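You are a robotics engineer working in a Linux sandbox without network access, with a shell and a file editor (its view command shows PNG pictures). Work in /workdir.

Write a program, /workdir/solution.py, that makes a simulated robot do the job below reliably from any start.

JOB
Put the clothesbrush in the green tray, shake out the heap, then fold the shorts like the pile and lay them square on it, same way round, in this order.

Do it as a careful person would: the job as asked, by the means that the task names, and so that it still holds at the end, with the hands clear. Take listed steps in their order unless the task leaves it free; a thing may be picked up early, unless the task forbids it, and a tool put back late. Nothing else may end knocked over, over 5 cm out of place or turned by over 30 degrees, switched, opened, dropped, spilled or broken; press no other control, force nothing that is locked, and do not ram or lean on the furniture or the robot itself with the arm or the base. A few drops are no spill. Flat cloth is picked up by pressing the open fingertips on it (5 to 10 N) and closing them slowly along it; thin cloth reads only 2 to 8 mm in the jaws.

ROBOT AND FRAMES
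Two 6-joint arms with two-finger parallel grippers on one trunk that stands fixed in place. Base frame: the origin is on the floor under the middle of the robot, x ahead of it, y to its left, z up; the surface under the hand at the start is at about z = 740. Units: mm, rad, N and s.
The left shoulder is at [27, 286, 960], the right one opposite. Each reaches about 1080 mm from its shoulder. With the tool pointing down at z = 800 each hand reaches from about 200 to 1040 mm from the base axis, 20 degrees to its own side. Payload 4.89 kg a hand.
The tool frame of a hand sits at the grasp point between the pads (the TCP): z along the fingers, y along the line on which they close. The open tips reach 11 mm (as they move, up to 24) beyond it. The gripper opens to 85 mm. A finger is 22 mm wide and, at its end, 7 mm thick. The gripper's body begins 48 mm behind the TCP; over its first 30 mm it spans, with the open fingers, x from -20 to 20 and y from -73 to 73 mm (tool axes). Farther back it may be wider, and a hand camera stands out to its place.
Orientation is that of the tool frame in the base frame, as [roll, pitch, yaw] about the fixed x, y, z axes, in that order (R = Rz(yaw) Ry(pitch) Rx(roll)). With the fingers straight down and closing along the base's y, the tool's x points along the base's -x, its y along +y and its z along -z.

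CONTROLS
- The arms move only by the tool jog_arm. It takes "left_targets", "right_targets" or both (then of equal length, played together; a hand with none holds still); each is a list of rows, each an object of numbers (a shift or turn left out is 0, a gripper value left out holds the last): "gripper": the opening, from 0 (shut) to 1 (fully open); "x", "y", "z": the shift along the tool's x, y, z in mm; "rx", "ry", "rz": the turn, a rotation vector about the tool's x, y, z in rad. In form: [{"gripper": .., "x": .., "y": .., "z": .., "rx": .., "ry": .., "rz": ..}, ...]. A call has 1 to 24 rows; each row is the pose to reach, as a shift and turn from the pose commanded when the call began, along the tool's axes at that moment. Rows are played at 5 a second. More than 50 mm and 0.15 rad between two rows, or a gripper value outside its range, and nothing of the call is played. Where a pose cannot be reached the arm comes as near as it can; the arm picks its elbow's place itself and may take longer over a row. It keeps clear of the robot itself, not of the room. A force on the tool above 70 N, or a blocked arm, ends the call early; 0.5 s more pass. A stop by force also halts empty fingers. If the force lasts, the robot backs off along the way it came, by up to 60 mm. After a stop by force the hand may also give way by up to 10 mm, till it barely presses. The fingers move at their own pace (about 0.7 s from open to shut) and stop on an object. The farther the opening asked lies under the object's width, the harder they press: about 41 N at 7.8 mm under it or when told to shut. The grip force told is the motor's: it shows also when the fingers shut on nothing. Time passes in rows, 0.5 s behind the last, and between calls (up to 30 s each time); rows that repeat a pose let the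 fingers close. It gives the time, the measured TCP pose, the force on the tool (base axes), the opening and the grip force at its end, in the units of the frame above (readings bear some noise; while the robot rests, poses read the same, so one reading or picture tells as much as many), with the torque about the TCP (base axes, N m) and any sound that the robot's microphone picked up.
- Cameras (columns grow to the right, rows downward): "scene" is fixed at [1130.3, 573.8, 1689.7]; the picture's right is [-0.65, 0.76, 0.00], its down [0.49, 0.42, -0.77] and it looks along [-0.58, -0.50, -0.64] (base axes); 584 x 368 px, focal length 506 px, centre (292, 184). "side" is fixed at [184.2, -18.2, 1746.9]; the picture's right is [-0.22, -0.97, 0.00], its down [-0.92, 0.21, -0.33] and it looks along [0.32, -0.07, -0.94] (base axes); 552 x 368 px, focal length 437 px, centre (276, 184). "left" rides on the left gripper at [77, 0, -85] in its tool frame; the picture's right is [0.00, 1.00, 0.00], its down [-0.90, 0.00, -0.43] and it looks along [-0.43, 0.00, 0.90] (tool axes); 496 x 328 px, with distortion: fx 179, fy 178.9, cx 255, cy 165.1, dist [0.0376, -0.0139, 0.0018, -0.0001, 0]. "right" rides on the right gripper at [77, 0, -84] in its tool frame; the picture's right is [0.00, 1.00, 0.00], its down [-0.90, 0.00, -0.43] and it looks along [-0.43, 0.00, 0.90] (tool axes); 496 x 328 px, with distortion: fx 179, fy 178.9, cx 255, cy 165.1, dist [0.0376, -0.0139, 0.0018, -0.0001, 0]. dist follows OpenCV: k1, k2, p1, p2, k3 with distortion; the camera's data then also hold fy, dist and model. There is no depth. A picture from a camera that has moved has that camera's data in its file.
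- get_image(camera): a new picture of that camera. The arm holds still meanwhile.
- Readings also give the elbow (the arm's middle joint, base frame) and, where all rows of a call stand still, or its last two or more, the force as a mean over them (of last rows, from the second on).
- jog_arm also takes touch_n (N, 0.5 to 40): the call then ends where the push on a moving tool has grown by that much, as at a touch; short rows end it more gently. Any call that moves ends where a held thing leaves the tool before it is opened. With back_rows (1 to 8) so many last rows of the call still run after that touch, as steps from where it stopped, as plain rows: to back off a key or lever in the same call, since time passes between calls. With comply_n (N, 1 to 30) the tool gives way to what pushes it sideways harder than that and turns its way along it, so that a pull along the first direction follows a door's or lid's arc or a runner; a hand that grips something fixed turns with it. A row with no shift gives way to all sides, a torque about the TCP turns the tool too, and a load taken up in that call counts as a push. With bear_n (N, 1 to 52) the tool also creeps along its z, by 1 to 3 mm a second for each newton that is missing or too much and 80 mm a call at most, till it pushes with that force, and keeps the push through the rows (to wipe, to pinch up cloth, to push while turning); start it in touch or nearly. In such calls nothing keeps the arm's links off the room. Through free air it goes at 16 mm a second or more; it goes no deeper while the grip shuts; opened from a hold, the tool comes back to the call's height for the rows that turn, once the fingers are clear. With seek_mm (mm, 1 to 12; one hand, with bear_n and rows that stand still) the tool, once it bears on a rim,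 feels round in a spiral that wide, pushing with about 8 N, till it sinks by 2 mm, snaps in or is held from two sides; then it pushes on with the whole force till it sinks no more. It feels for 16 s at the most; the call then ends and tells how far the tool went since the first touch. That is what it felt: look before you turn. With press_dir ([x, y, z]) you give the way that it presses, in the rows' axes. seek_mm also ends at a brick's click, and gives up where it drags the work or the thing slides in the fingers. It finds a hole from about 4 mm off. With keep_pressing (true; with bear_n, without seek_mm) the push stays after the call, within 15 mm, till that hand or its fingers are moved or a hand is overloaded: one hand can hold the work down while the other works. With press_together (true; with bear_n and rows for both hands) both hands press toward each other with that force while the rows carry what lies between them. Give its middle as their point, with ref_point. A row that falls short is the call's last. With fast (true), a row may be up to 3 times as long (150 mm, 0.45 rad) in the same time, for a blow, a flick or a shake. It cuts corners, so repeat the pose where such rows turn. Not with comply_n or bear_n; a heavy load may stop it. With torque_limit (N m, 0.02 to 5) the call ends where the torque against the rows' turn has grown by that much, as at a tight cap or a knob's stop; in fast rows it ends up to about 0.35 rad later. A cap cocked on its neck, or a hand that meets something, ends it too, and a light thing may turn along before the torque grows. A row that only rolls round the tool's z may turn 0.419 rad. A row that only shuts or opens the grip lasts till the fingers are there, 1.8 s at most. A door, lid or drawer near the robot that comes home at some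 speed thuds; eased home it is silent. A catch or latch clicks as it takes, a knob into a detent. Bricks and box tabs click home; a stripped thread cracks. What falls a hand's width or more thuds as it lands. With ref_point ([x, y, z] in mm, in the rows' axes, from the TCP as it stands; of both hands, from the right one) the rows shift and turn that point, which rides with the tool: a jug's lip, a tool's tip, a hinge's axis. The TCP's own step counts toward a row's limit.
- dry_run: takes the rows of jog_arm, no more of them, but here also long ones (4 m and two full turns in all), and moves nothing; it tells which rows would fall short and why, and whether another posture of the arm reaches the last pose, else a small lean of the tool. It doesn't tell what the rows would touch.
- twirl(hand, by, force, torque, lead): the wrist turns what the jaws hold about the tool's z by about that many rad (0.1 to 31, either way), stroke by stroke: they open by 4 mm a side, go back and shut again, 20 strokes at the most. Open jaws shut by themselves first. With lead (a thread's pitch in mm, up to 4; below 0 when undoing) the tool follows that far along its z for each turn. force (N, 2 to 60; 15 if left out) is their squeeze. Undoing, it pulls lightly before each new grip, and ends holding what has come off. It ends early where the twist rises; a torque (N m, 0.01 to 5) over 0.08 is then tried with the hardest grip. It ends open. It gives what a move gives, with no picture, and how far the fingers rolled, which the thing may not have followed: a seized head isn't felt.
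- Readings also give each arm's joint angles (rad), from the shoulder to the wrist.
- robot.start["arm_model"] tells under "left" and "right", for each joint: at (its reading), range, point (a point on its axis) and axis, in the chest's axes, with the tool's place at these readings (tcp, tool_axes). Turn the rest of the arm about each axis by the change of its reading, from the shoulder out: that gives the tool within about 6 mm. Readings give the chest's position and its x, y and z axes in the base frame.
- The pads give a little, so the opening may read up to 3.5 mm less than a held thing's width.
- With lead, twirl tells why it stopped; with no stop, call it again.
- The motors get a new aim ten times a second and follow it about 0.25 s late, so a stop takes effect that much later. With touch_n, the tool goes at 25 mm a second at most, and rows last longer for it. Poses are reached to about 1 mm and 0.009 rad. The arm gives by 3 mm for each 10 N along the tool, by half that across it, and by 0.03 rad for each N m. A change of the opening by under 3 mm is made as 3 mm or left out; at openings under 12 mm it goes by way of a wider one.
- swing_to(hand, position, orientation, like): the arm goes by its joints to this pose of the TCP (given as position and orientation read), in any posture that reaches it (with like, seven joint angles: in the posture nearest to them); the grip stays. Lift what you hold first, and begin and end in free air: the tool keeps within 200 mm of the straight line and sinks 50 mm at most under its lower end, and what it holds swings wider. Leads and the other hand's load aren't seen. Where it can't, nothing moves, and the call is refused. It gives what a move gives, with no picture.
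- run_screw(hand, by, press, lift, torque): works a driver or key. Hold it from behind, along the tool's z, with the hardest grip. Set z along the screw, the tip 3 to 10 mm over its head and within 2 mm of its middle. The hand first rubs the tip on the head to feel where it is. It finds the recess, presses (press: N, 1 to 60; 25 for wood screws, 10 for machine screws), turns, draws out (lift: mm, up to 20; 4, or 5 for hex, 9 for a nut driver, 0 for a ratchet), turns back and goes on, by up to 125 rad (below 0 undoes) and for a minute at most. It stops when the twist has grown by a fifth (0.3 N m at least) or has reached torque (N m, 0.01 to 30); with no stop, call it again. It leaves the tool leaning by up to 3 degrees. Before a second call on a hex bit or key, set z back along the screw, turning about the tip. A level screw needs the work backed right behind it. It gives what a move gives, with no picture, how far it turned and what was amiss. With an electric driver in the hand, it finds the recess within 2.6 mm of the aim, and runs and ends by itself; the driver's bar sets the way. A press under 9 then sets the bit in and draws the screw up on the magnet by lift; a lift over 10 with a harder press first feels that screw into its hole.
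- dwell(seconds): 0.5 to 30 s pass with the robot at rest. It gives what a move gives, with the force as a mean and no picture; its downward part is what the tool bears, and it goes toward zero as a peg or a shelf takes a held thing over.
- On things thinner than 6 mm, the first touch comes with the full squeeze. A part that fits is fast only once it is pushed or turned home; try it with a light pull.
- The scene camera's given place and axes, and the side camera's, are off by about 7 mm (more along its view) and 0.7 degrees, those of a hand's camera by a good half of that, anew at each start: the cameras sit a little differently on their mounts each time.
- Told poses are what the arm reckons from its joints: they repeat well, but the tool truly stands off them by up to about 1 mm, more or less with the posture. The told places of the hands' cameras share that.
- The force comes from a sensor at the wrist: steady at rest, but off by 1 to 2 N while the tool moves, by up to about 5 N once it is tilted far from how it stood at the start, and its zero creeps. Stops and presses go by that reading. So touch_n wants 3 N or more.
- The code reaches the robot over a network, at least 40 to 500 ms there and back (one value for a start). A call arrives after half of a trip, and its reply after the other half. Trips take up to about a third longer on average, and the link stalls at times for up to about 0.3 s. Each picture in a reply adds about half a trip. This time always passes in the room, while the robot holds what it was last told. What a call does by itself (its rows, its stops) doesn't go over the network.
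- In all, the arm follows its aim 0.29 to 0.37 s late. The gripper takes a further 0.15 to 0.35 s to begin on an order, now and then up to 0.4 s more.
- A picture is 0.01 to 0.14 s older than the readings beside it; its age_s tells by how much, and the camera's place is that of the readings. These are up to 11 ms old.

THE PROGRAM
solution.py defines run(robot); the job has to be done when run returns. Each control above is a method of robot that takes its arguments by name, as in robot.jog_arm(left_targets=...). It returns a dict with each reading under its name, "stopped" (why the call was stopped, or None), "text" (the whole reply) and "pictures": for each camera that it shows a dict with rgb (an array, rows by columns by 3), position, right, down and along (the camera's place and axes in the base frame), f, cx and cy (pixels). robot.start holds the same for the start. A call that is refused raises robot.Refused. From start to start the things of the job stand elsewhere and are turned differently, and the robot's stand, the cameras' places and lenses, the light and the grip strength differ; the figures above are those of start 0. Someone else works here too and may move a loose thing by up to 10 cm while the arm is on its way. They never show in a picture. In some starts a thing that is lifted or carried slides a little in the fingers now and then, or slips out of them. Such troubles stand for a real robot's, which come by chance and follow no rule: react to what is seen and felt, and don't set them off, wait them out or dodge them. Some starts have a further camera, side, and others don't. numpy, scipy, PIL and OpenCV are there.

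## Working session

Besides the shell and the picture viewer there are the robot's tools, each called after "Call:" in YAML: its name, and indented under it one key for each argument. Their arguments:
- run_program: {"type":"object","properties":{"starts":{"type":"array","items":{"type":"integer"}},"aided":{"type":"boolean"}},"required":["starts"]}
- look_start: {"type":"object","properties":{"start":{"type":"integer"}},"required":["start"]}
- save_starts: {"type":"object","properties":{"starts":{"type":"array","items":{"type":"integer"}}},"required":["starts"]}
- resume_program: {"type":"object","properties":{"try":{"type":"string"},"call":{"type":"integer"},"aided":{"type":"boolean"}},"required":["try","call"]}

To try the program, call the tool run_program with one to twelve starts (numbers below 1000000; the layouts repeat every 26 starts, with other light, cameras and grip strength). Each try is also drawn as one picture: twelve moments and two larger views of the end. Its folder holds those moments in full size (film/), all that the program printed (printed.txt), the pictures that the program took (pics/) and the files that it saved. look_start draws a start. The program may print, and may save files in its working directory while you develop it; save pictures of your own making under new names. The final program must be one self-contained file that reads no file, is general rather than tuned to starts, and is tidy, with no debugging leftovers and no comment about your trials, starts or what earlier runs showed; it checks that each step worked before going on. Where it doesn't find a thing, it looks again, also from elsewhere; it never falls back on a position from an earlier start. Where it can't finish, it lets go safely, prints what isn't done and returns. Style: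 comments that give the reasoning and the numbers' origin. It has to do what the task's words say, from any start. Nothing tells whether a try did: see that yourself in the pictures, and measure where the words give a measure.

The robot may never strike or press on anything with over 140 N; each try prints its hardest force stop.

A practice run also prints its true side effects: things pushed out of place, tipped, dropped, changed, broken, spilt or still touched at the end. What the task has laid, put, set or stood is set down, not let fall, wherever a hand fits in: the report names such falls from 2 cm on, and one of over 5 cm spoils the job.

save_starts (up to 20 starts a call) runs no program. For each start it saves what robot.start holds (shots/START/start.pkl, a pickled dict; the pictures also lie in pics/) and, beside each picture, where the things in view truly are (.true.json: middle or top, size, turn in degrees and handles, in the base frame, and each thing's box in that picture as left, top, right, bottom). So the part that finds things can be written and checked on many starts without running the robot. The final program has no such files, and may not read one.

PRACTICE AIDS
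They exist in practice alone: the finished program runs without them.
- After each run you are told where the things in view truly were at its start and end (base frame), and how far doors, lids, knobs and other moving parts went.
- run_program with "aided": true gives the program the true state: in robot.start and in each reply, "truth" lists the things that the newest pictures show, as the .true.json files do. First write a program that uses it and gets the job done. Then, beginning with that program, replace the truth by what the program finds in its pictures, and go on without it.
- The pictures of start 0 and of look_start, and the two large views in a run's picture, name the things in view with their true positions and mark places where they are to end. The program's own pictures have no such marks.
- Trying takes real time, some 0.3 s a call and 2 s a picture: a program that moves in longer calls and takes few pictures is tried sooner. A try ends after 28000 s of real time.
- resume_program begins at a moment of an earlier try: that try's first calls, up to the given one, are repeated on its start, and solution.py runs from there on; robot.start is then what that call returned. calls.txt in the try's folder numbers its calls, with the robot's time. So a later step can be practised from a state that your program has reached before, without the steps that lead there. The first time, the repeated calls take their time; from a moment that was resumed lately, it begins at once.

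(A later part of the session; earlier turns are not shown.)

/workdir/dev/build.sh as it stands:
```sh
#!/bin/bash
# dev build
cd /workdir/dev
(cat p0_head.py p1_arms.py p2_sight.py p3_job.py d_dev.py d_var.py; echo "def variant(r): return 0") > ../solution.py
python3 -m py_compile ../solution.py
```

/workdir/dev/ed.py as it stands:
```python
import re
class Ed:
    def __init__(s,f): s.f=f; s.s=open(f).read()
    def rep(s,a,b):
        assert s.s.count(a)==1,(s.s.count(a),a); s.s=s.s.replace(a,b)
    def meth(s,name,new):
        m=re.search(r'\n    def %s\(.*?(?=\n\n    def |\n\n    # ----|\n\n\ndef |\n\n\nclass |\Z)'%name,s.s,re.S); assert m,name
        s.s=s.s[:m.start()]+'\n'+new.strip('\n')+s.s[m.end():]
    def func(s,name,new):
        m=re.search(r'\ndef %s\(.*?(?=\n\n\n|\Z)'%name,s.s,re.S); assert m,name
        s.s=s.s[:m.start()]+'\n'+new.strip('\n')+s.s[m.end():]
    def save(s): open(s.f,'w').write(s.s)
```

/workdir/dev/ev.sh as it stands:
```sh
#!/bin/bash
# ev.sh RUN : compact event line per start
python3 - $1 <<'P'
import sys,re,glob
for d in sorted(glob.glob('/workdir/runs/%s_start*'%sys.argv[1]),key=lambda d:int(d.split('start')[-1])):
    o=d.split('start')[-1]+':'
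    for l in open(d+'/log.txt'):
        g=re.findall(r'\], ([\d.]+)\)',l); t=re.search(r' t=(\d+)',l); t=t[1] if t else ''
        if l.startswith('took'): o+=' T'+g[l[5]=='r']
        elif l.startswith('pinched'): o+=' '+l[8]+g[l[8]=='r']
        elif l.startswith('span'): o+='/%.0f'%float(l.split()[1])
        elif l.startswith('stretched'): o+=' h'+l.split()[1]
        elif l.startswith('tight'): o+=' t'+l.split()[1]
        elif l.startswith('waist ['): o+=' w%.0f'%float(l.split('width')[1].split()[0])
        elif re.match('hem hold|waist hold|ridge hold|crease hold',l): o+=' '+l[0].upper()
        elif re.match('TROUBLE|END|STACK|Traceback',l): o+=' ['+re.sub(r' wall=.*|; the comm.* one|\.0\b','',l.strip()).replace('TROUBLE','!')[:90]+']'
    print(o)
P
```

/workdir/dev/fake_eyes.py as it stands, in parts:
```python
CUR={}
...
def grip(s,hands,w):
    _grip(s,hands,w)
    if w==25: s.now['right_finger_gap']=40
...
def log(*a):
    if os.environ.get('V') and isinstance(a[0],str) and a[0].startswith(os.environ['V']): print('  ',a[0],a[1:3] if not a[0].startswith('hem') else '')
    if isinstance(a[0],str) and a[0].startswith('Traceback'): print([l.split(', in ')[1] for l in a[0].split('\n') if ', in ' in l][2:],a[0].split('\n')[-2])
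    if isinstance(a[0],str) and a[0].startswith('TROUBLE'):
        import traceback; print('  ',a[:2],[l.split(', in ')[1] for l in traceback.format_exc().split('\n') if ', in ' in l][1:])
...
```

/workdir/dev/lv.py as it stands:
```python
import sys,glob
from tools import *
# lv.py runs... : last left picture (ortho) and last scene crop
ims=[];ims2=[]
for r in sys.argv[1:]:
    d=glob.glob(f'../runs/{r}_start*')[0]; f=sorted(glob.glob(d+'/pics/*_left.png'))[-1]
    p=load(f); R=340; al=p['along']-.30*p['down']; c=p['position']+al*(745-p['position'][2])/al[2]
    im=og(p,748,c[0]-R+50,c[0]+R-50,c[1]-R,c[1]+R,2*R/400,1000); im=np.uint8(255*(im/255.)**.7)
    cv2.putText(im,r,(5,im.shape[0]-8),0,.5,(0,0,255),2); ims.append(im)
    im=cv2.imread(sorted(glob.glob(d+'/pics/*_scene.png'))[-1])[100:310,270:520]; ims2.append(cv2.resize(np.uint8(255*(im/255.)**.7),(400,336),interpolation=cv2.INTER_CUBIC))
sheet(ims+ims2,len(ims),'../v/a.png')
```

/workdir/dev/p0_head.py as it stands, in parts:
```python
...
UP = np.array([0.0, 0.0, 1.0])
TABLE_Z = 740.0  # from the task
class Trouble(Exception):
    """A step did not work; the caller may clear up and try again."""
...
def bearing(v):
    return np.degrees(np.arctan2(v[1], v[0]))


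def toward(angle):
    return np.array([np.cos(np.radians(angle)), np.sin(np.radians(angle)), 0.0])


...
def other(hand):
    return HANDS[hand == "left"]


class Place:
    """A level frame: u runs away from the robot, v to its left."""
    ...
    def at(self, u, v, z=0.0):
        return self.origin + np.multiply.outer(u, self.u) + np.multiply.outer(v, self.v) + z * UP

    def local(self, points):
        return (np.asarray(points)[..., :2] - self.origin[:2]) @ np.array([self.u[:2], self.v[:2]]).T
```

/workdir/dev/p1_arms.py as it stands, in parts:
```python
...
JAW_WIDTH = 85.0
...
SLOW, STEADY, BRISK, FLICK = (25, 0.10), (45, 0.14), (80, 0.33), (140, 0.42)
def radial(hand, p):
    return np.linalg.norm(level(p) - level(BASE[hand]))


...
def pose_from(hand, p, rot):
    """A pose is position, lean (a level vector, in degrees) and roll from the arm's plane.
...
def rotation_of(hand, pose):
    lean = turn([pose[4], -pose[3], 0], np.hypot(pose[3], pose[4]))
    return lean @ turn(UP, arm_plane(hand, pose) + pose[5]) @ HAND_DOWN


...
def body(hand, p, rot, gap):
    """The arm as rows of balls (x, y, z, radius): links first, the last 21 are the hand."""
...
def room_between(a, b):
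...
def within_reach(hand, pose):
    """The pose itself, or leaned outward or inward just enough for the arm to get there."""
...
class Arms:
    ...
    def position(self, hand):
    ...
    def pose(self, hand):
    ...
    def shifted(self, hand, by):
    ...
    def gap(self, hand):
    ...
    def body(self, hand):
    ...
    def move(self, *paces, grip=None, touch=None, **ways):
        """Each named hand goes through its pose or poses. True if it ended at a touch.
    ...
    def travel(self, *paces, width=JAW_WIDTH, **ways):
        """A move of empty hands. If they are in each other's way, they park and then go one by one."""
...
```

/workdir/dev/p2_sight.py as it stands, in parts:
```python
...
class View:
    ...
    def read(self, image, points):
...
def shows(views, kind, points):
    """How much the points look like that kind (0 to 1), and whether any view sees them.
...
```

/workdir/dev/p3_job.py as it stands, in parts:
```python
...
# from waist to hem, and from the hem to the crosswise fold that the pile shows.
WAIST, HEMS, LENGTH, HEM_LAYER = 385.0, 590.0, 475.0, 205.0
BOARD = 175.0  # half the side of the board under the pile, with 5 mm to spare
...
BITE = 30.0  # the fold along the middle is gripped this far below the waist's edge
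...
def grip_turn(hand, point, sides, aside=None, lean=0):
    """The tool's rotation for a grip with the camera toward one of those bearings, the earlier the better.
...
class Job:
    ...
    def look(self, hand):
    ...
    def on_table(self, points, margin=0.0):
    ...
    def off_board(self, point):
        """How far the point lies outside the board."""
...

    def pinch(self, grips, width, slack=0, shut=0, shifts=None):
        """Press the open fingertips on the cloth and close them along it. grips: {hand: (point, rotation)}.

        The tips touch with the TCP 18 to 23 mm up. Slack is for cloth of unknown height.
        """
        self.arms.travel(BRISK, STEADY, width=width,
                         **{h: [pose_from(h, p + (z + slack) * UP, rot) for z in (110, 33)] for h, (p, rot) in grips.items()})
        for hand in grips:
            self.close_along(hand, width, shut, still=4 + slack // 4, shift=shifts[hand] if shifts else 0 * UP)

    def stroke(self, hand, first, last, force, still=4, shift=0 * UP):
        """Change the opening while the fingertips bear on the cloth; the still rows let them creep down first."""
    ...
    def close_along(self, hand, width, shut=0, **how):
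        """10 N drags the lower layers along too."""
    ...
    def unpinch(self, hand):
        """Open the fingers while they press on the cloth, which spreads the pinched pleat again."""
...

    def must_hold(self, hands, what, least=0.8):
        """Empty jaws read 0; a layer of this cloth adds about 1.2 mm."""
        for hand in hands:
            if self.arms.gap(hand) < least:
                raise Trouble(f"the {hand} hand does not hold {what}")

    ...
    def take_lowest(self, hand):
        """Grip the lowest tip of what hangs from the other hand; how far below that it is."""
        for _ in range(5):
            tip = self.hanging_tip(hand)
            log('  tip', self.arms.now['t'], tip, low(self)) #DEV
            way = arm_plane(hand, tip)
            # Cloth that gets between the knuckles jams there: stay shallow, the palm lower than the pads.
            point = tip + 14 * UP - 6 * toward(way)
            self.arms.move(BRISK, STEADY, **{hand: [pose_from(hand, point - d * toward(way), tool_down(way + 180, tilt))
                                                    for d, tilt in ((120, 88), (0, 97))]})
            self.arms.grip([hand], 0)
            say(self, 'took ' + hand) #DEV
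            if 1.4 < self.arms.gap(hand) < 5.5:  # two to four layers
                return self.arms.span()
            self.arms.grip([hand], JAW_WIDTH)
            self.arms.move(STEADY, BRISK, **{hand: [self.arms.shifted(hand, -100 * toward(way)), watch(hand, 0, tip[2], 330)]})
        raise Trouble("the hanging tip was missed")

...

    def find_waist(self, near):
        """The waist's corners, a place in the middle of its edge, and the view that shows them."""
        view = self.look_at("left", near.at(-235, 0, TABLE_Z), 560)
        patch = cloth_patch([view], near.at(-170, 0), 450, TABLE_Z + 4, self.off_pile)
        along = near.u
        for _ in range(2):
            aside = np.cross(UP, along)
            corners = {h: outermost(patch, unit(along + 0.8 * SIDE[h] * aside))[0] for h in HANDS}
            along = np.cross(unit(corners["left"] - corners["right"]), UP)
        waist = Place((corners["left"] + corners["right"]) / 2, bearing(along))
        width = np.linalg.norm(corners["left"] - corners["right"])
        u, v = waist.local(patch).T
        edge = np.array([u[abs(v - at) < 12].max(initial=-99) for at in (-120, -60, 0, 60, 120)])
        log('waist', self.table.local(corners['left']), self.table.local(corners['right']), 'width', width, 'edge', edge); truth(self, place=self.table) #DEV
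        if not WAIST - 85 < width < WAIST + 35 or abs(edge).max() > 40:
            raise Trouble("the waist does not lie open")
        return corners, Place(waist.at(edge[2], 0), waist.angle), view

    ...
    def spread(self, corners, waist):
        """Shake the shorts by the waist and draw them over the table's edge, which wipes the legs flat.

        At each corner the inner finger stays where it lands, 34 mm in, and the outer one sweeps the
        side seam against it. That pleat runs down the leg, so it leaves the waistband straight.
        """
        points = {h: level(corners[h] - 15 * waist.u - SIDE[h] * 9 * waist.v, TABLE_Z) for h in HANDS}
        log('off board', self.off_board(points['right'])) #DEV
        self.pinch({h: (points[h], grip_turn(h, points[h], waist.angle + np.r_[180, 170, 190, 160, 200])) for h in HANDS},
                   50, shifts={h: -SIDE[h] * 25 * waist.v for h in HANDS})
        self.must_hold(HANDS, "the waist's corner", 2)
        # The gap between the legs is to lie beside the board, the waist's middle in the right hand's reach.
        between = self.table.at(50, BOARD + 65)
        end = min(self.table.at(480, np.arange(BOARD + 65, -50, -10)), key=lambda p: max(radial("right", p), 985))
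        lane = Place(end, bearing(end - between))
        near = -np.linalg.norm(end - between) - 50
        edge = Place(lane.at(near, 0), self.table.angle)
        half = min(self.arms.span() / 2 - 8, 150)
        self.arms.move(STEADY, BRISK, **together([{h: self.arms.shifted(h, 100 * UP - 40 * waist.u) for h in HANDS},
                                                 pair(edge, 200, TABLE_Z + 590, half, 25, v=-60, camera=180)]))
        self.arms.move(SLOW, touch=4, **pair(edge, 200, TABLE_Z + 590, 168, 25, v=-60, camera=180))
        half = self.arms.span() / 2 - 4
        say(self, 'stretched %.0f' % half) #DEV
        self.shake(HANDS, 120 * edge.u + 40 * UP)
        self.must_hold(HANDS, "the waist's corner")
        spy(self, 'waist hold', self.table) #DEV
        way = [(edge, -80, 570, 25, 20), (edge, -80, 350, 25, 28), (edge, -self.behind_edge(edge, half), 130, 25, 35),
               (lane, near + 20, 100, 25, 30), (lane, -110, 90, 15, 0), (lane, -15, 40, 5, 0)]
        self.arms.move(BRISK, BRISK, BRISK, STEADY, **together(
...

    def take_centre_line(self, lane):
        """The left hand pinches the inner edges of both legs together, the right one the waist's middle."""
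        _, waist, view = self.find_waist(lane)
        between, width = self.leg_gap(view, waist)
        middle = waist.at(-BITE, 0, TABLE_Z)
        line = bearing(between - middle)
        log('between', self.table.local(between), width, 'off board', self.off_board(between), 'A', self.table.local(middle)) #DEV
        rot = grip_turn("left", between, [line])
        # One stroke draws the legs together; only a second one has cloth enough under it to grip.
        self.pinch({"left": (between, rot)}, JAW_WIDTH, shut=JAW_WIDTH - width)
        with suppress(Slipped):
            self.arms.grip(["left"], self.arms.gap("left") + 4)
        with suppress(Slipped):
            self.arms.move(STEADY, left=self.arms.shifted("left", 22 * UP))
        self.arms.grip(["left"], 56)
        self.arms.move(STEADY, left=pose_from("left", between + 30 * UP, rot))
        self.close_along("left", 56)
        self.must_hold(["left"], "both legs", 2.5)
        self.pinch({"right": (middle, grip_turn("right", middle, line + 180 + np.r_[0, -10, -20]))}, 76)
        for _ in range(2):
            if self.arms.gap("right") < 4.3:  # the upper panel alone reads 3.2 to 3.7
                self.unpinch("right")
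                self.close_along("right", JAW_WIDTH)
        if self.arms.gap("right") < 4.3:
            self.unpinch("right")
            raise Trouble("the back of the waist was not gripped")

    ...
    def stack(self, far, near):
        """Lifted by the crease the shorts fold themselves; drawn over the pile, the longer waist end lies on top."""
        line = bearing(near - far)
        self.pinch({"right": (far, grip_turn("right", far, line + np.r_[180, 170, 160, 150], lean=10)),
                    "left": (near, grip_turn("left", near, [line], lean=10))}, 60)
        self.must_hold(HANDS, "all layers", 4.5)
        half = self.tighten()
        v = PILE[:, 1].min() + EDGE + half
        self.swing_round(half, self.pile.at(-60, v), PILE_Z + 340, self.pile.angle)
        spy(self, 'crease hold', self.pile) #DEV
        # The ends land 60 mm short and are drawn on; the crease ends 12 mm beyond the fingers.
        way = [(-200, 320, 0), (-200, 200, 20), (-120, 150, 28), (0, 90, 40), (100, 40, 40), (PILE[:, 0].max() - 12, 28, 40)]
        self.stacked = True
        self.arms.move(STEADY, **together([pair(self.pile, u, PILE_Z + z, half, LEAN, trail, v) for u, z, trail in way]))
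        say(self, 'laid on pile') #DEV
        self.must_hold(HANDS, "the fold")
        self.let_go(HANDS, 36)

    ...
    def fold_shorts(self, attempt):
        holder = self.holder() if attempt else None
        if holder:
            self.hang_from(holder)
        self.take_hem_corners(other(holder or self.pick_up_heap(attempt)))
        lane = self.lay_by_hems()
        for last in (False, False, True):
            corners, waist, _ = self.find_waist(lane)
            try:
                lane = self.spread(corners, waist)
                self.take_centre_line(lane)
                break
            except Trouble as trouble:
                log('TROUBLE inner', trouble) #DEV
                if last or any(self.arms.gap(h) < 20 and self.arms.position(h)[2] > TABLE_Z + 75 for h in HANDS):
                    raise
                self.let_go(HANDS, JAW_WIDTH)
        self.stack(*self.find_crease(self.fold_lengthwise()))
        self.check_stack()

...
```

View /workdir/v/a.png

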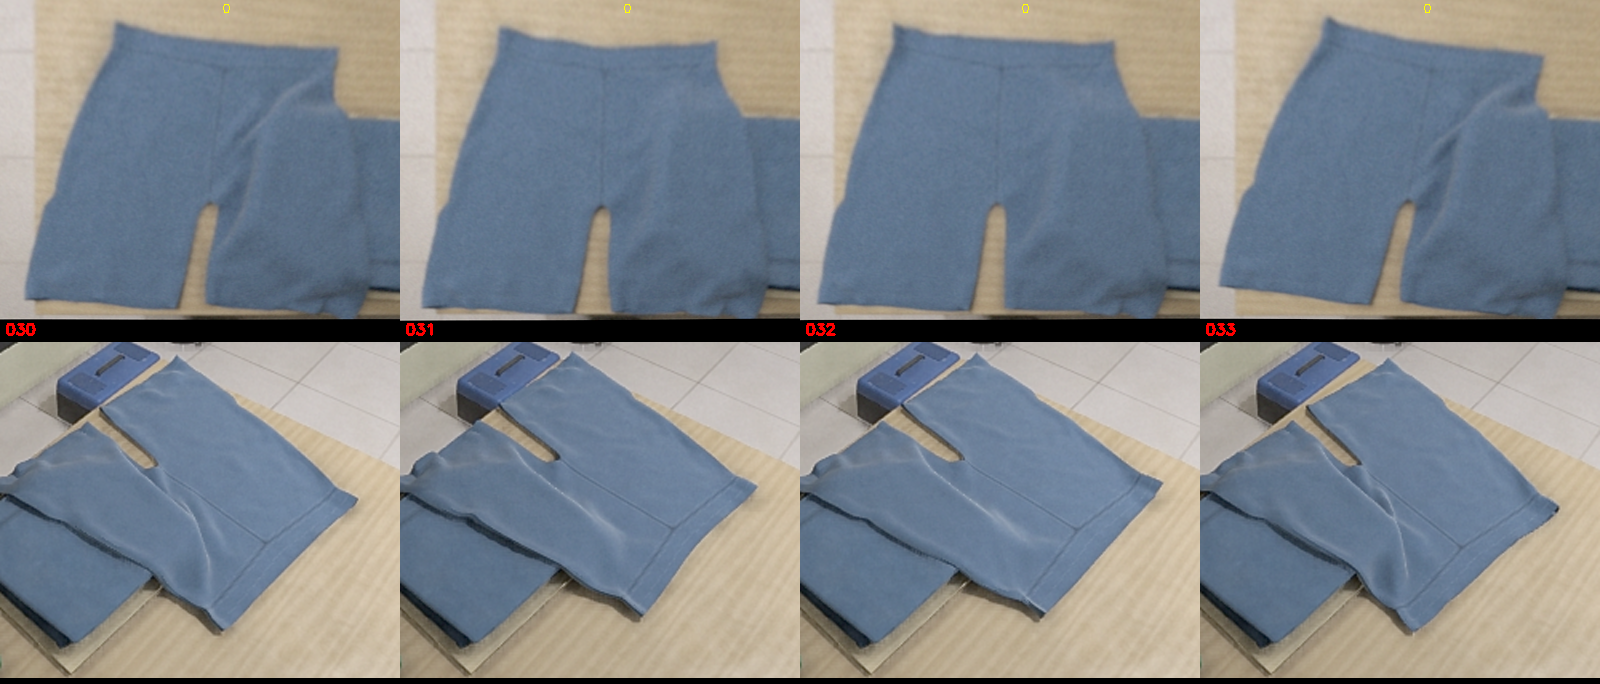

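```bash
cd /workdir/dev; cat fake.py; cat fake_eyes.py | head -60; cat t_room.py | head -40
```

```text
"""Kinematic stand-in for the robot: draws flat polygons, to catch crashes and reach/clearance faults offline."""
import sys,pickle,json,glob,traceback,os
from stats import truth as true_of
os.makedirs('/tmp/fake',exist_ok=True)
src=open('../solution.py').read()
TR={n:true_of(n) for n in range(26)}
os.chdir('/tmp/fake'); exec(src)
sys.path.insert(0,'/workdir/dev'); from kin import Chain
class Fake:
    class Refused(Exception): pass
    def __init__(s,n):
        s.start=pickle.load(open(f'/workdir/shots/{n}/start.pkl','rb')); s.now=dict(s.start); s.T=TR[n]; s.minroom=1e9; s.rowsn=0; s.low=1e9
        s.ch={h:Chain(s.start,h) for h in HANDS}; s.q={h:np.array(s.start[h+'_joint angles'])[s.ch[h].idx] for h in HANDS}; s.bad=[]
    def jog_arm(s,**k):
        n=dict(s.now); lim=(150,.45) if k.get('fast') else (50,.15); P={}
        for h in HANDS:
            if h+'_targets' not in k: continue
            p=np.array(n[h+'_position']); R=Rotation.from_euler('xyz',n[h+'_orientation']).as_matrix(); last=(np.zeros(3),Rotation.identity()); P[h]=[]
            assert 1<=len(k[h+'_targets'])<=24
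            for r in k[h+'_targets']:
                d=np.array([r.get(c,0) for c in 'xyz']); w=Rotation.from_rotvec([r.get('r'+c,0) for c in 'xyz'])
                if np.linalg.norm(d-last[0])>lim[0] or (last[1].inv()*w).magnitude()>lim[1]: s.bad.append(('ROW',h,np.linalg.norm(d-last[0]).round(),round((last[1].inv()*w).magnitude(),2),(p+R@d).round()))
                last=d,w
                if 'gripper' in r: n[h+'_finger_gap']=max(85*r['gripper'],5)
                s.q[h],e=s.ch[h].ik(p+R@d,R@w.as_matrix(),s.q[h])
                if e>.01: s.bad.append(('IK',h,(p+R@d).round(),np.degrees(s.q[h]).round(),round(e,3),[f.name for f in traceback.extract_stack()[-6:-3]]))
                P[h].append(body(h,p+R@d,R@w.as_matrix(),n[h+'_finger_gap']))
            n[h+'_position']=(p+R@d-(8*UP if 'bear_n' in k else 0)).tolist(); n[h+'_orientation']=Rotation.from_matrix(R@w.as_matrix()).as_euler('xyz').tolist()
            m=len(k[h+'_targets'])
        A=Arms(s); A.now=s.now
        for i in range(m):
            b=[P[h][i] if h in P else A.body(h) for h in HANDS]; r=room_between(*b)
            if r<s.minroom: s.minroom=r; s.where=[x[-1,:3].round() for x in b]
        n['t']+=.2*m+.8; n['stopped']=None; n['text']=''; s.now=n; return n
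    def get_image(s,camera): return {'pictures':{camera:None}}
if __name__=='__main__':
  exec(open('/workdir/dev/fake_eyes.py').read())
  for n in map(int,sys.argv[1:]) if len(sys.argv)>1 else range(26):
    r=Fake(n); CUR['r']=r; CUR['n']=n; CUR['k']=0
    variant=lambda r:n
    try: run(r); e=''
    except Exception as x: e=traceback.format_exc().split('\n'); e=[l.strip()[-60:] for l in e if ', in ' in l][2:]+e[-2:]
    print(n,'t=%.0f room=%.0f'%(r.now['t'],r.minroom),r.where,r.bad[:3],e)
CUR={}
X0={0:(300,400),1:(300,500),2:(450,350),3:(300,450),4:(350,350),5:(400,400),6:(400,500),7:(450,550),8:(300,550),9:(450,500),10:(450,350),11:(350,450),12:(300,400),13:(400,400),14:(300,350),15:(400,550),16:(400,350),17:(450,500),19:(300,400),20:(450,400),21:(350,450),22:(350,400),23:(400,400),24:(300,350),25:(300,500)}
HALF = np.array([(0, 0), (275, 0), (475, 30), (475, 300), (275, 272), (200, 265), (100, 225), (45, 195), (0, 195)], float) - (275, 0)
Job.look=lambda s,h:None
def find(views,kind,outline,z,near,*a):
    T=CUR['r'].T; t=T.get({'cloth':'folded blue shorts','tray':'green tray','brush':'clothesbrush'}[kind],{'centre':[860,-300],'yaw':130})
    if kind=='brush' and a[0]==150: t=dict(T.get('green tray',{'centre':[860,-300],'yaw':130})); t['yaw']-=90
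    return Place(t['centre'],t['yaw']-(0 if kind=='brush' else 90)),.8
contrast=lambda *a:1
judge_stack=lambda *a:(np.zeros(4),0)
Job.leg_gap=lambda s,view,waist:(waist.at(-430,0,TABLE_Z),40+20*(CUR['n']%2))
Job.must_hold=lambda *a:None
def find_table(views,pile):
    if CUR['n']==18: return Place(pile.at(-180,0),42),520.
    x,y=X0[CUR['n']]; return Place([x,pile.origin[1]],0),y-pile.origin[1]
def cloth_patch(views,near,radius,z,allowed):
    import inspect; f=inspect.stack()[1]; job=f.frame.f_locals['self']; L=f.frame.f_locals
    def poly(place,o):
        g=place.at(*np.mgrid[-700:700:3,-700:700:3],z); return g[inside(np.array(o,float),place.local(g))]
    if f.function=='heap_tip': return poly(Place(job.strip(300),job.table.angle),[(-150,-100),(100,-100),(170,0),(100,100),(-150,100)])
    if f.function=='find_waist': return poly(L['near'],[(0,-195),(0,195),(-45,195),(-300,295),(-300,-295),(-45,-195)])
    return poly(L['near'],HALF)

def lowest_tip(views,place,depths,heights):
    if len(depths)>1: CUR['k']+=1
    rng=np.random.default_rng(CUR['n']*10+CUR['k']); k=CUR['k']-(len(depths)>1)
    return np.r_[HIGH[:2]+rng.uniform(-70,70,2),HIGH[2]-(rng.uniform(330,700) if k==0 else 710)]
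_grip=Arms.grip
def grip(s,hands,w):
    _grip(s,hands,w)
    if w==25: s.now['right_finger_gap']=40
Arms.grip=grip
def log(*a):
    if os.environ.get('V') and isinstance(a[0],str) and a[0].startswith(os.environ['V']): print('  ',a[0],a[1:3] if not a[0].startswith('hem') else '')
    if isinstance(a[0],str) and a[0].startswith('Traceback'): print([l.split(', in ')[1] for l in a[0].split('\n') if ', in ' in l][2:],a[0].split('\n')[-2])
    if isinstance(a[0],str) and a[0].startswith('TROUBLE'):
        import traceback; print('  ',a[:2],[l.split(', in ')[1] for l in traceback.format_exc().split('\n') if ', in ' in l][1:])
Job.caught=lambda *a:False
exec(open('p0_head.py').read()+open('p1_arms.py').read())
for d in (190,220,250):
  for tl,tr in ((0,0),(15,0),(15,15),(0,-15),(15,-15)):
    a=body('left',np.array([407,63,850.]),tool_down(180,tl),50); b=body('right',np.array([407+d,63,850.]),tool_down(0,tr),50)
    D=np.linalg.norm(a[:,None,:3]-b[None,:,:3],axis=2)-a[:,None,3]-b[None,:,3]
    print(d,tl,tr,round(D.min()),np.unravel_index(D.argmin(),D.shape))
print({k:np.round(v) if np.max(np.abs(v))>2 else np.round(v,2) for k,v in posture('right',np.array([600,63,850.]),tool_down(0,0)).items()})
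```

```bash
cd /workdir/dev; cp p3_job.py old_p3_029.py; python3 - <<'P'
from ed import *
e=Ed('p3_job.py')
e.rep("WAIST, HEMS, LENGTH, HEM_LAYER = 385.0, 590.0, 475.0, 205.0","WAIST, HEMS, LENGTH, HEM_LAYER = 380.0, 590.0, 475.0, 210.0")
e.rep("if 1.4 < self.arms.gap(hand) < 5.5:  # two to four layers","if 1.4 < self.arms.gap(hand) < 9:  # at least two layers, and not a wad")
e.meth('pinch','''
    def pinch(self, grips, width, slack=0, shut=0, shifts=None):
        """Press the open fingertips on the cloth and close them along it. grips: {hand: (point, rotation)}.

        The tips touch with the TCP 18 to 23 mm up. Slack is for cloth of unknown height.
        """
        self.arms.travel(BRISK, STEADY, width=width,
                         **{h: [pose_from(h, p + (z + slack) * UP, rot) for z in (110, 33)] for h, (p, rot) in grips.items()})
        for hand in grips:
            self.close_along(hand, width, shut, still=7 + slack // 4, shift=shifts[hand] if shifts else 0 * UP)
''')
e.rep('''    def must_hold(self, hands, what, least=0.8):''','''    def make_room(self, hand, goal):
        """Lean the hand, about what it holds, just far enough for the other one to get to that pose."""
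        comer = other(hand)
        over = goal + np.r_[0, 0, 110, 0, 0, 0]
        way = [within_reach(comer, q) for q in (*np.linspace(self.arms.pose(comer), over, 7)[3:], goal)]
        bodies = np.vstack([body(comer, q[:3], rotation_of(comer, q), JAW_WIDTH) for q in way])
        options = [self.arms.pose(hand) + np.r_[0, 0, lean / 5, lean * toward(a)[:2], 0]
                   for lean in range(0, 51, 10) for a in range(0, 360 if lean else 1, 30)]

        def cost(q):
            q = within_reach(hand, q)
            return (np.linalg.norm(q[3:5] - self.arms.pose(hand)[3:5])
                    + 2 * max(0, 40 - room_between(body(hand, q[:3], rotation_of(hand, q), 5), bodies)))

        best = min(options, key=cost)
        log('make room', best - options[0], cost(best), cost(options[0])) #DEV
        if best is not options[0]:
            self.arms.move(SLOW, **{hand: best})

    def must_hold(self, hands, what, least=0.8):''')
e.rep('''        if not WAIST - 85 < width < WAIST + 35 or abs(edge).max() > 40:
            raise Trouble("the waist does not lie open")
''','''        # Where the waistband is turned under, the edge is too wide or, once drawn by its corners, hollow.
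        if not WAIST - 80 < width < WAIST + 16 or abs(edge).max() > bow:
            raise Trouble("the waist does not lie open")
''')
e.rep("def find_waist(self, near):","def find_waist(self, near, bow):")
e.rep("the inner finger stays where it lands, 34 mm in,","the inner finger stays where it lands, 27 mm in,")
e.rep("SIDE[h] * 9 * waist.v","SIDE[h] * 2 * waist.v")
e.rep('max(radial("right", p), 985))','max(radial("right", p), 1005))')
e.rep("TABLE_Z + 590, 168, 25,","TABLE_Z + 590, 174, 25,")
e.meth('leg_gap','''
    def leg_gap(self, view, place):
        """The middle and width of the bare table between the legs, within 60 mm of the place and along its v."""
        v = np.arange(-110.0, 111, 2)
        points = place.at(np.arange(-12.0, 13, 6)[:, None], v[None], TABLE_Z + 4)
        labels, count = ndimage.label(np.median(shows([view], "cloth", points)[0], axis=0) < 0.5)
        runs = [v[labels == k] for k in range(1, count + 1)]
        log('  gap', [(float(r.mean()), float(np.ptp(r) + 2)) for r in runs]) #DEV
        run = max((r for r in runs if abs(r).min() < 60), key=len, default=None)
        return (place.at(0, 0, TABLE_Z), 0) if run is None else (place.at(0, run.mean(), TABLE_Z), np.ptp(run) + 2)

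    def join_legs(self, view, waist):
        """Draw the legs' inner edges together, as near the hems as the jaws span the gap; where they meet."""
        for length in np.arange(LENGTH - 45, LENGTH - 100, -10):
            between, width = self.leg_gap(view, Place(waist.at(-length, 0), waist.angle))
            if 6 < width < JAW_WIDTH - 20 and self.on_table(between, 15):
                break
        else:
            raise Trouble("the legs do not lie side by side")
        rot = grip_turn("left", between, [bearing(between - waist.origin)])
        for _ in range(4):
            log('between', length, self.table.local(between), width, 'off board', self.off_board(between)) #DEV
            if width < 14:
                return between, rot
            if width > JAW_WIDTH - 12:
                break
            self.pinch({"left": (between, rot)}, JAW_WIDTH, shut=JAW_WIDTH - width)
            with suppress(Slipped):
                self.arms.grip(["left"], self.arms.gap("left") + 4)
            with suppress(Slipped):
                self.arms.move(STEADY, left=self.arms.shifted("left", 22 * UP))
            self.arms.move(STEADY, grip={"left": JAW_WIDTH}, left=pose_from("left", between + 130 * UP, rot))
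            between, width = self.leg_gap(self.look("left"), Place(between, waist.angle))
        raise Trouble("the legs do not come together")
''')
e.meth('take_centre_line','''
    def take_centre_line(self, lane):
        """The left hand pinches the inner edges of both legs together, the right one the waist's middle."""
        _, waist, view = self.find_waist(lane, 19)
        between, rot = self.join_legs(view, waist)
        self.pinch({"left": (between, rot)}, 68)
        self.must_hold(["left"], "both legs", 3.3)
        middle = waist.at(-BITE, 0, TABLE_Z)
        rot = grip_turn("right", middle, bearing(middle - between) + np.r_[0, -10, -20])
        self.make_room("left", pose_from("right", middle + 25 * UP, rot))
        self.pinch({"right": (middle, rot)}, 76)
        for _ in range(2):
            if self.arms.gap("right") < 4.3:  # the upper panel alone reads 3.2 to 3.7
                self.unpinch("right")
                self.close_along("right", JAW_WIDTH)
        if self.arms.gap("right") < 4.3:
            self.unpinch("right")
            raise Trouble("the back of the waist was not gripped")
''')
e.rep("corners, waist, _ = self.find_waist(lane)","corners, waist, _ = self.find_waist(lane, 40)")
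e.save()
P
cat > /tmp/p.py <<'P'
import re
s=open('/workdir/dev/fake_eyes.py').read()
s=s.replace("Job.leg_gap=lambda s,view,waist:(waist.at(-430,0,TABLE_Z),40+20*(CUR['n']%2))","Job.leg_gap=lambda s,view,p:(p.at(0,0,TABLE_Z),5 if s.arms.position('left')[2]<900 else 40)")
s=s.replace("[(0,-195),(0,195),(-45,195),(-300,295),(-300,-295),(-45,-195)]","[(0,-187),(0,187),(-45,187),(-300,295),(-300,-295),(-45,-187)]")
open('/workdir/dev/fake_eyes.py','w').write(s)
P
python3 /tmp/p.py; ./build.sh; time V='make room' python3 fake.py 18 7 15 8 2>&1 | cut -c1-260 | head -40
```

```text
   make room (array([ 0.  ,  0.  ,  2.  ,  5.  , -8.66,  0.  ]), np.float64(19.195874725917463))
18 t=190 room=26 [array([434.,  14., 758.]), array([667., 107., 894.])] [] 
   make room (array([0., 0., 0., 0., 0., 0.]), np.float64(0.0))
7 t=189 room=25 [array([527., 266., 768.]), array([763., 226., 760.])] [] 
   make room (array([0., 0., 0., 0., 0., 0.]), np.float64(0.0))
15 t=187 room=62 [array([477., 288., 845.]), array([712., 220., 844.])] [] 
   make room (array([0., 0., 0., 0., 0., 0.]), np.float64(0.0))
8 t=189 room=53 [array([ 216.,  470., 1228.]), array([ 218.,  137., 1233.])] [] 
real	0m17.886s
user	0m17.531s
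sys	0m0.256s
```

```bash
cd /workdir/dev; python3 - <<'P'
from ed import *
e=Ed('p3_job.py')
e.rep('''        self.pinch({"right": (far, grip_turn("right", far, line + np.r_[180, 170, 160, 150], lean=10)),
                    "left": (near, grip_turn("left", near, [line], lean=10))}, 60)
''','''        near_rot = grip_turn("left", near, [line], lean=10)
        far_rot = grip_turn("right", far, line + np.r_[180, 170, 160, 150], body("left", near + 40 * UP, near_rot, 60), 10)
        near_rot = grip_turn("left", near, [line], body("right", far + 40 * UP, far_rot, 60), 10)
        self.pinch({"right": (far, far_rot), "left": (near, near_rot)}, 60)
''')
e.save()
P
./build.sh; time python3 fake.py 2>&1 | cut -c1-200 | head -40
```

```text
0 t=185 room=76 [array([ 725.,   -8., 1664.]), array([ 528.,   63., 1355.])] [] 
1 t=186 room=129 [array([ 725.,   -8., 1664.]), array([ 528.,   63., 1064.])] [] 
2 t=188 room=98 [array([ 725.,   -8., 1664.]), array([ 528.,   63., 1326.])] [] 
3 t=187 room=91 [array([ 725.,   -8., 1664.]), array([ 528.,   63., 1336.])] [] 
4 t=186 room=74 [array([384.,  36., 879.]), array([814.,  24., 879.])] [] 
5 t=187 room=88 [array([ 725.,   -8., 1664.]), array([ 528.,   63., 1168.])] [] 
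6 t=188 room=62 [array([477., 283., 845.]), array([712., 215., 844.])] [] 
7 t=189 room=49 [array([528., 266., 845.]), array([763., 198., 844.])] [] 
8 t=189 room=53 [array([ 216.,  470., 1228.]), array([ 218.,  137., 1233.])] [] 
9 t=188 room=52 [array([527., 237., 845.]), array([762., 169., 844.])] [] 
10 t=187 room=79 [array([ 725.,   -8., 1664.]), array([ 528.,   63., 1264.])] [] 
11 t=185 room=111 [array([ 725.,   -8., 1664.]), array([ 528.,   63., 1107.])] [] 
12 t=187 room=82 [array([ 725.,   -8., 1664.]), array([ 528.,   63., 1278.])] [] 
13 t=186 room=78 [array([ 725.,   -8., 1664.]), array([ 528.,   63., 1257.])] [] 
14 t=186 room=92 [array([334.,  48., 879.]), array([764.,  35., 879.])] [] 
15 t=187 room=62 [array([477., 288., 845.]), array([712., 220., 844.])] [] 
16 t=186 room=76 [array([ 725.,   -8., 1664.]), array([ 528.,   63., 1239.])] [] 
17 t=187 room=53 [array([527., 228., 768.]), array([761., 187., 760.])] [] 
18 t=190 room=20 [array([433.,  37., 772.]), array([631., 201., 772.])] [] 
19 t=186 room=111 [array([334.,  96., 879.]), array([764.,  82., 879.])] [] 
20 t=187 room=73 [array([ 725.,   -8., 1664.]), array([ 528.,   63., 1359.])] [] 
21 t=186 room=77 [array([ 725.,   -8., 1664.]), array([ 528.,   63., 1217.])] [] 
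22 t=186 room=118 [array([384., 126., 769.]), array([815., 112., 769.])] [] 
23 t=188 room=119 [array([449., 136., 757.]), array([812.,  49., 862.])] [] 
24 t=185 room=83 [array([ 725.,   -8., 1664.]), array([ 528.,   63., 1282.])] [] 
25 t=187 room=86 [array([ 725.,   -8., 1664.]), array([ 528.,   63., 1342.])] [] 
real	1m44.570s
user	1m44.004s
sys	0m0.592s
```

Call:
run_program:
  starts: [33,34,44,50,41,27,30,31]
  aided: true

```text
start 33: the program ran to its end; ended at 253 s after 117 calls; force stops 0; side effects: none; picture: runs/034_start33/film.png
truly, at the start (base frame, mm): clothesbrush middle [857.0, 26.0, 757.0], turned 89.0 degrees; brush tray top [609.0, -279.0, 744.0], turned 86.0 degrees; blue work shorts middle [709.0, 361.0, 773.0], its own corners (two of the hem, then the upper outer ends) [[700.0, 308.0, 741.0], [817.0, 313.0, 741.0], [831.0, 422.0, 743.0], [682.0, 449.0, 743.0]], the middle of its top edge [787.0, 377.0, 741.0], 18% lying open; green tray middle [609.0, -279.0, 751.0], turned 86.0 degrees; folded blue shorts middle [648.0, 12.0, 773.0], turned 90.0 degrees; folded blue shorts middle [656.0, 13.0, 757.0], turned 87.0 degrees; plywood board middle [644.0, 6.0, 744.0], turned 89.0 degrees
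truly, at the end (base frame, mm): clothesbrush middle [612.0, -283.0, 761.0], turned -5.0 degrees; brush tray top [609.0, -279.0, 744.0], turned 86.0 degrees; blue work shorts middle [661.0, -10.0, 791.0], its own corners (two of the hem, then the upper outer ends) [[580.0, 132.0, 783.0], [563.0, 155.0, 789.0], [522.0, 58.0, 798.0], [544.0, 24.0, 808.0]], the middle of its top edge [519.0, -126.0, 783.0], 30% lying open; folded blue shorts middle [651.0, 11.0, 773.0], turned 89.0 degrees; folded blue shorts middle [656.0, 13.0, 757.0], turned 87.0 degrees; plywood board middle [644.0, 6.0, 744.0], turned 89.0 degrees

start 34: the program ran to its end; ended at 372 s after 168 calls; force stops 1, the hardest at 70 N; side effects: none; picture: runs/034_start34/film.png
truly, at the start (base frame, mm): clothesbrush middle [716.0, 100.0, 757.0], turned 78.0 degrees; brush tray top [441.0, -223.0, 744.0], turned 74.0 degrees; blue work shorts middle [562.0, 347.0, 773.0], its own corners (two of the hem, then the upper outer ends) [[514.0, 326.0, 742.0], [627.0, 317.0, 741.0], [616.0, 312.0, 769.0], [571.0, 284.0, 742.0]], the middle of its top edge [655.0, 359.0, 788.0], 21% lying open; folded blue shorts middle [473.0, 55.0, 773.0], turned 91.0 degrees; folded blue shorts middle [481.0, 57.0, 757.0], turned 89.0 degrees; plywood board middle [469.0, 49.0, 744.0], turned 90.0 degrees; green tray middle [441.0, -223.0, 751.0], turned 74.0 degrees
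truly, at the end (base frame, mm): clothesbrush middle [441.0, -219.0, 761.0], turned -17.0 degrees; brush tray top [441.0, -223.0, 744.0], turned 74.0 degrees; blue work shorts middle [478.0, 30.0, 791.0], its own corners (two of the hem, then the upper outer ends) [[409.0, 163.0, 788.0], [398.0, 193.0, 801.0], [322.0, 37.0, 794.0], [345.0, 78.0, 802.0]], the middle of its top edge [342.0, -98.0, 806.0], 30% lying open; folded blue shorts middle [475.0, 55.0, 773.0], turned 91.0 degrees; folded blue shorts middle [481.0, 57.0, 757.0], turned 89.0 degrees; plywood board middle [469.0, 49.0, 744.0], turned 90.0 degrees

start 44: the program ran to its end; ended at 335 s after 167 calls; force stops 0; side effects: none; picture: runs/034_start44/film.png
truly, at the start (base frame, mm): clothesbrush middle [836.0, 109.0, 757.0], turned 124.0 degrees; brush tray top [898.0, -299.0, 744.0], turned 113.0 degrees; blue work shorts middle [531.0, 209.0, 773.0], its own corners (two of the hem, then the upper outer ends) [[550.0, 259.0, 742.0], [464.0, 185.0, 741.0], [468.0, 196.0, 769.0], [481.0, 248.0, 742.0]], the middle of its top edge [474.0, 136.0, 788.0], 21% lying open; folded blue shorts middle [695.0, -79.0, 773.0], turned 132.0 degrees; folded blue shorts middle [703.0, -75.0, 757.0], turned 130.0 degrees; plywood board middle [695.0, -86.0, 744.0], turned 131.0 degrees
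truly, at the end (base frame, mm): clothesbrush middle [871.0, -326.0, 761.0], turned -152.0 degrees; brush tray top [863.0, -325.0, 744.0], turned 117.0 degrees; blue work shorts middle [682.0, 242.0, 769.0], its own corners (two of the hem, then the upper outer ends) [[759.0, 181.0, 741.0], [822.0, 219.0, 753.0], [693.0, 229.0, 743.0], [744.0, 221.0, 741.0]], the middle of its top edge [648.0, 149.0, 748.0], 17% lying open; folded blue shorts middle [695.0, -79.0, 773.0], turned 132.0 degrees; folded blue shorts middle [703.0, -75.0, 757.0], turned 130.0 degrees; plywood board middle [695.0, -86.0, 744.0], turned 131.0 degrees

start 50: the program ran to its end; ended at 226 s after 142 calls; force stops 0; side effects: none; picture: runs/034_start50/film.png
truly, at the start (base frame, mm): clothesbrush middle [698.0, -114.0, 757.0], turned 90.0 degrees; brush tray top [422.0, -475.0, 744.0], turned 98.0 degrees; blue work shorts middle [544.0, 242.0, 741.0], its own corners (two of the hem, then the upper outer ends) [[745.0, 23.0, 742.0], [749.0, 34.0, 748.0], [298.0, 233.0, 751.0], [296.0, 228.0, 745.0]], the middle of its top edge [332.0, 390.0, 682.0], 50% lying open; folded blue shorts middle [490.0, -198.0, 773.0], turned 94.0 degrees; folded blue shorts middle [497.0, -198.0, 757.0], turned 91.0 degrees; plywood board middle [486.0, -204.0, 744.0], turned 93.0 degrees; green tray middle [422.0, -475.0, 751.0], turned 98.0 degrees
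truly, at the end (base frame, mm): clothesbrush middle [419.0, -476.0, 761.0], turned 8.0 degrees; brush tray top [422.0, -476.0, 744.0], turned 98.0 degrees; blue work shorts middle [760.0, -36.0, 772.0], its own corners (two of the hem, then the upper outer ends) [[786.0, -81.0, 741.0], [709.0, 2.0, 816.0], [673.0, 71.0, 742.0], [692.0, -98.0, 745.0]], the middle of its top edge [696.0, 19.0, 744.0], 17% lying open; folded blue shorts middle [497.0, -198.0, 773.0], turned 95.0 degrees; folded blue shorts middle [503.0, -199.0, 757.0], turned 93.0 degrees; plywood board middle [487.0, -204.0, 744.0], turned 93.0 degrees; green tray middle [422.0, -476.0, 751.0], turned 98.0 degrees

start 41: the program ran to its end; ended at 502 s after 265 calls; force stops 0; side effects: work shorts is still touched; picture: runs/034_start41/film.png
truly, at the start (base frame, mm): clothesbrush middle [797.0, -6.0, 757.0], turned 95.0 degrees; brush tray top [562.0, -307.0, 744.0], turned 119.0 degrees; blue work shorts middle [650.0, 457.0, 736.0], its own corners (two of the hem, then the upper outer ends) [[827.0, 224.0, 742.0], [832.0, 233.0, 748.0], [404.0, 479.0, 752.0], [402.0, 475.0, 744.0]], the middle of its top edge [459.0, 590.0, 638.0], 46% lying open; green tray middle [562.0, -307.0, 751.0], turned 119.0 degrees; folded blue shorts middle [589.0, -1.0, 773.0], turned 94.0 degrees; folded blue shorts middle [597.0, -1.0, 757.0], turned 91.0 degrees; plywood board middle [586.0, -7.0, 744.0], turned 92.0 degrees
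truly, at the end (base frame, mm): clothesbrush middle [563.0, -316.0, 761.0], turned 28.0 degrees; brush tray top [563.0, -309.0, 744.0], turned 119.0 degrees; blue work shorts middle [715.0, 9.0, 1401.0], its own corners (two of the hem, then the upper outer ends) [[761.0, -22.0, 1114.0], [724.0, 48.0, 1126.0], [828.0, -9.0, 1554.0], [780.0, -38.0, 1505.0]], the middle of its top edge [737.0, -1.0, 1672.0], 9% lying open

start 27: the program ran to its end; ended at 291 s after 154 calls; force stops 0; side effects: none; picture: runs/034_start27/film.png
truly, at the start (base frame, mm): clothesbrush middle [710.0, 10.0, 757.0], turned 92.0 degrees; brush tray top [436.0, -320.0, 744.0], turned 92.0 degrees; blue work shorts middle [574.0, 322.0, 773.0], its own corners (two of the hem, then the upper outer ends) [[622.0, 344.0, 742.0], [509.0, 352.0, 741.0], [520.0, 358.0, 769.0], [566.0, 385.0, 742.0]], the middle of its top edge [481.0, 311.0, 788.0], 21% lying open; folded blue shorts middle [496.0, -60.0, 773.0], turned 90.0 degrees; folded blue shorts middle [504.0, -60.0, 757.0], turned 87.0 degrees; plywood board middle [492.0, -66.0, 744.0], turned 88.0 degrees; green tray middle [436.0, -320.0, 751.0], turned 92.0 degrees
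truly, at the end (base frame, mm): clothesbrush middle [436.0, -322.0, 761.0], turned 1.0 degrees; brush tray top [436.0, -320.0, 744.0], turned 92.0 degrees; blue work shorts middle [683.0, 137.0, 775.0], its own corners (two of the hem, then the upper outer ends) [[774.0, 200.0, 742.0], [731.0, 136.0, 811.0], [711.0, 226.0, 786.0], [661.0, 86.0, 741.0]], the middle of its top edge [611.0, 142.0, 747.0], 15% lying open; folded blue shorts middle [486.0, -50.0, 773.0], turned 74.0 degrees; plywood board middle [492.0, -66.0, 744.0], turned 88.0 degrees; folded blue shorts middle [504.0, -60.0, 757.0], turned 87.0 degrees

start 30: the program ran to its end; ended at 370 s after 199 calls; force stops 0; side effects: none; picture: runs/034_start30/film.png
truly, at the start (base frame, mm): clothesbrush middle [763.0, -146.0, 757.0], turned 81.0 degrees; brush tray top [510.0, -471.0, 744.0], turned 77.0 degrees; blue work shorts middle [600.0, 239.0, 742.0], its own corners (two of the hem, then the upper outer ends) [[805.0, 23.0, 742.0], [808.0, 33.0, 748.0], [354.0, 226.0, 751.0], [353.0, 222.0, 744.0]], the middle of its top edge [386.0, 391.0, 691.0], 50% lying open; folded blue shorts middle [549.0, -209.0, 773.0], turned 91.0 degrees; folded blue shorts middle [556.0, -207.0, 757.0], turned 89.0 degrees; plywood board middle [545.0, -215.0, 744.0], turned 90.0 degrees; green tray middle [510.0, -471.0, 751.0], turned 77.0 degrees
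truly, at the end (base frame, mm): clothesbrush middle [510.0, -474.0, 761.0], turned -13.0 degrees; brush tray top [510.0, -471.0, 744.0], turned 77.0 degrees; blue work shorts middle [517.0, -36.0, 775.0], its own corners (two of the hem, then the upper outer ends) [[379.0, -267.0, 789.0], [406.0, 327.0, 752.0], [694.0, -51.0, 763.0], [375.0, -250.0, 801.0]], the middle of its top edge [542.0, -172.0, 784.0], 39% lying open

start 31: the program ran to its end; ended at 338 s after 181 calls; force stops 0; side effects: none; picture: runs/034_start31/film.png
truly, at the start (base frame, mm): clothesbrush middle [812.0, -51.0, 757.0], turned 104.0 degrees; brush tray top [593.0, -349.0, 744.0], turned 85.0 degrees; blue work shorts middle [659.0, 211.0, 773.0], its own corners (two of the hem, then the upper outer ends) [[650.0, 158.0, 741.0], [767.0, 163.0, 741.0], [781.0, 272.0, 743.0], [632.0, 299.0, 743.0]], the middle of its top edge [737.0, 227.0, 741.0], 18% lying open; folded blue shorts middle [589.0, -93.0, 773.0], turned 94.0 degrees; folded blue shorts middle [596.0, -93.0, 757.0], turned 91.0 degrees; plywood board middle [585.0, -99.0, 744.0], turned 93.0 degrees; green tray middle [593.0, -349.0, 751.0], turned 85.0 degrees
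truly, at the end (base frame, mm): clothesbrush middle [594.0, -357.0, 761.0], turned -5.0 degrees; brush tray top [593.0, -350.0, 744.0], turned 85.0 degrees; blue work shorts middle [640.0, 80.0, 770.0], its own corners (two of the hem, then the upper outer ends) [[461.0, 403.0, 750.0], [415.0, -145.0, 776.0], [842.0, -98.0, 788.0], [620.0, 37.0, 785.0]], the middle of its top edge [749.0, -6.0, 774.0], 48% lying open
```

```bash
cd /workdir/dev; ./ev.sh 034 | cut -c1-1200
```

```text
27: l8.8 T0.0 T1.6/541 T3.1/669 H w372 l4.0 r4.8 h170 W w367 l28.3 l4.8 r5.5 t1 R r7.6 l4.3 [! the left hand does not hold all layers t=229] T3.1/323 T0.0 [! stopped in row 5 (right hand): the arm was blocked (forearm on something outside) t=276] [END stopped in row 5 (right hand): the arm was blocked (forearm on something outside) t=27]
30: l6.4 T7.7/448 T5.8/528 T6.7/534 T5.1/531 T4.8/533 T5.1/535 [! the hem's corners were not found t=225] T3.8/549 T3.5/551 T3.5/642 T3.5/664 H w285 [! the waist does not lie open t=364] [END the waist does not lie open t=364]
31: l9.5 T3.6/330 T2.3/691 H w373 l5.6 r4.3 h170 W w364 l22.3 l7.2 r8.8 t2 R [! the halves do not lie on each other t=209] l8.5 T4.0/459 T2.0/535 T2.3/684 H w581 [! the waist does not lie open t=333] [END the waist does not lie open t=333]
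33: l7.3 T2.6/320 T2.6/673 H w365 l7.3 r4.0 h170 W w352 l45.5 l5.3 r7.9 t2 R r5.9 l6.9 t1 C [STACK over [-3, -9, 8, -4] rough 24.29] [END None t=253]
34: l7.7 T4.0/510 [! stopped in row 7 (left hand): the held thing left the tool t=77] T3.5/653 T2.0/662 H w364 l3.3 r3.5 h170 W w357 l26.8 l3.5 [! inner stopped in row 9 (left hand): the force on the tool passed its limit at 70 N (the ] w355 l4.4 r4.4 h170 W [! inner stopped in row 23 (left hand): the held thing left the tool] w345 l3.5 r5.9 h166 W w357 l49.9 l4.0 r7.9 t1 R r7.9 l5.9 t1 C [STACK over [11, 13, -4, -6] rough 9.2] [END None t=372]
41: l6.8 T4.4/443 T7.2/525 T5.2/525 T2.3/563 T1.2 T2.3/689 H w380 l7.5 r7.2 h170 W w355 l26.4 l4.8 r8.5 t3 R r7.5 l10.0 t1 C [STACK over [21, 7, -6, -8] rough 15.15] [! the shorts do not lie square on the pile t=354] l9.6 T8.1/270 T0.0 T0.0 T0.0 T0.0 T0.0 [! the hanging tip was missed t=495] [END the hanging tip was missed t=495] [Traceback (most recent call last):]
44: l8.7 T1.9/543 T36.9 T2.5/678 H w368 l7.1 r4.0 h170 W w355 l30.1 l4.7 r6.5 t1 R r7.1 l10.8 t1 C [STACK over [-1, 25, 6, -10] rough 11.13] [! the shorts do not lie square on the pile t=266] l8.1 T7.1/286 [! nothing is seen to hang from the hand t=318] [END nothing is seen to hang from the hand t=318]
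50: [! stopped in row 7 (right hand): the held thing left the tool t=17] [! stopped in row 6 (right hand): the held thing left the tool t=36] l6.9 T7.1/443 T4.8/521 T6.0/531 T2.3/538 [! stopped in row 5 (right hand): the arm was blocked (forearm on something outside) t=192] [! stopped in row 6 (right hand): the arm was blocked (forearm on something outside) t=210] [END stopped in row 6 (right hand): the arm was blocked (forearm on something outside) t=21]
```

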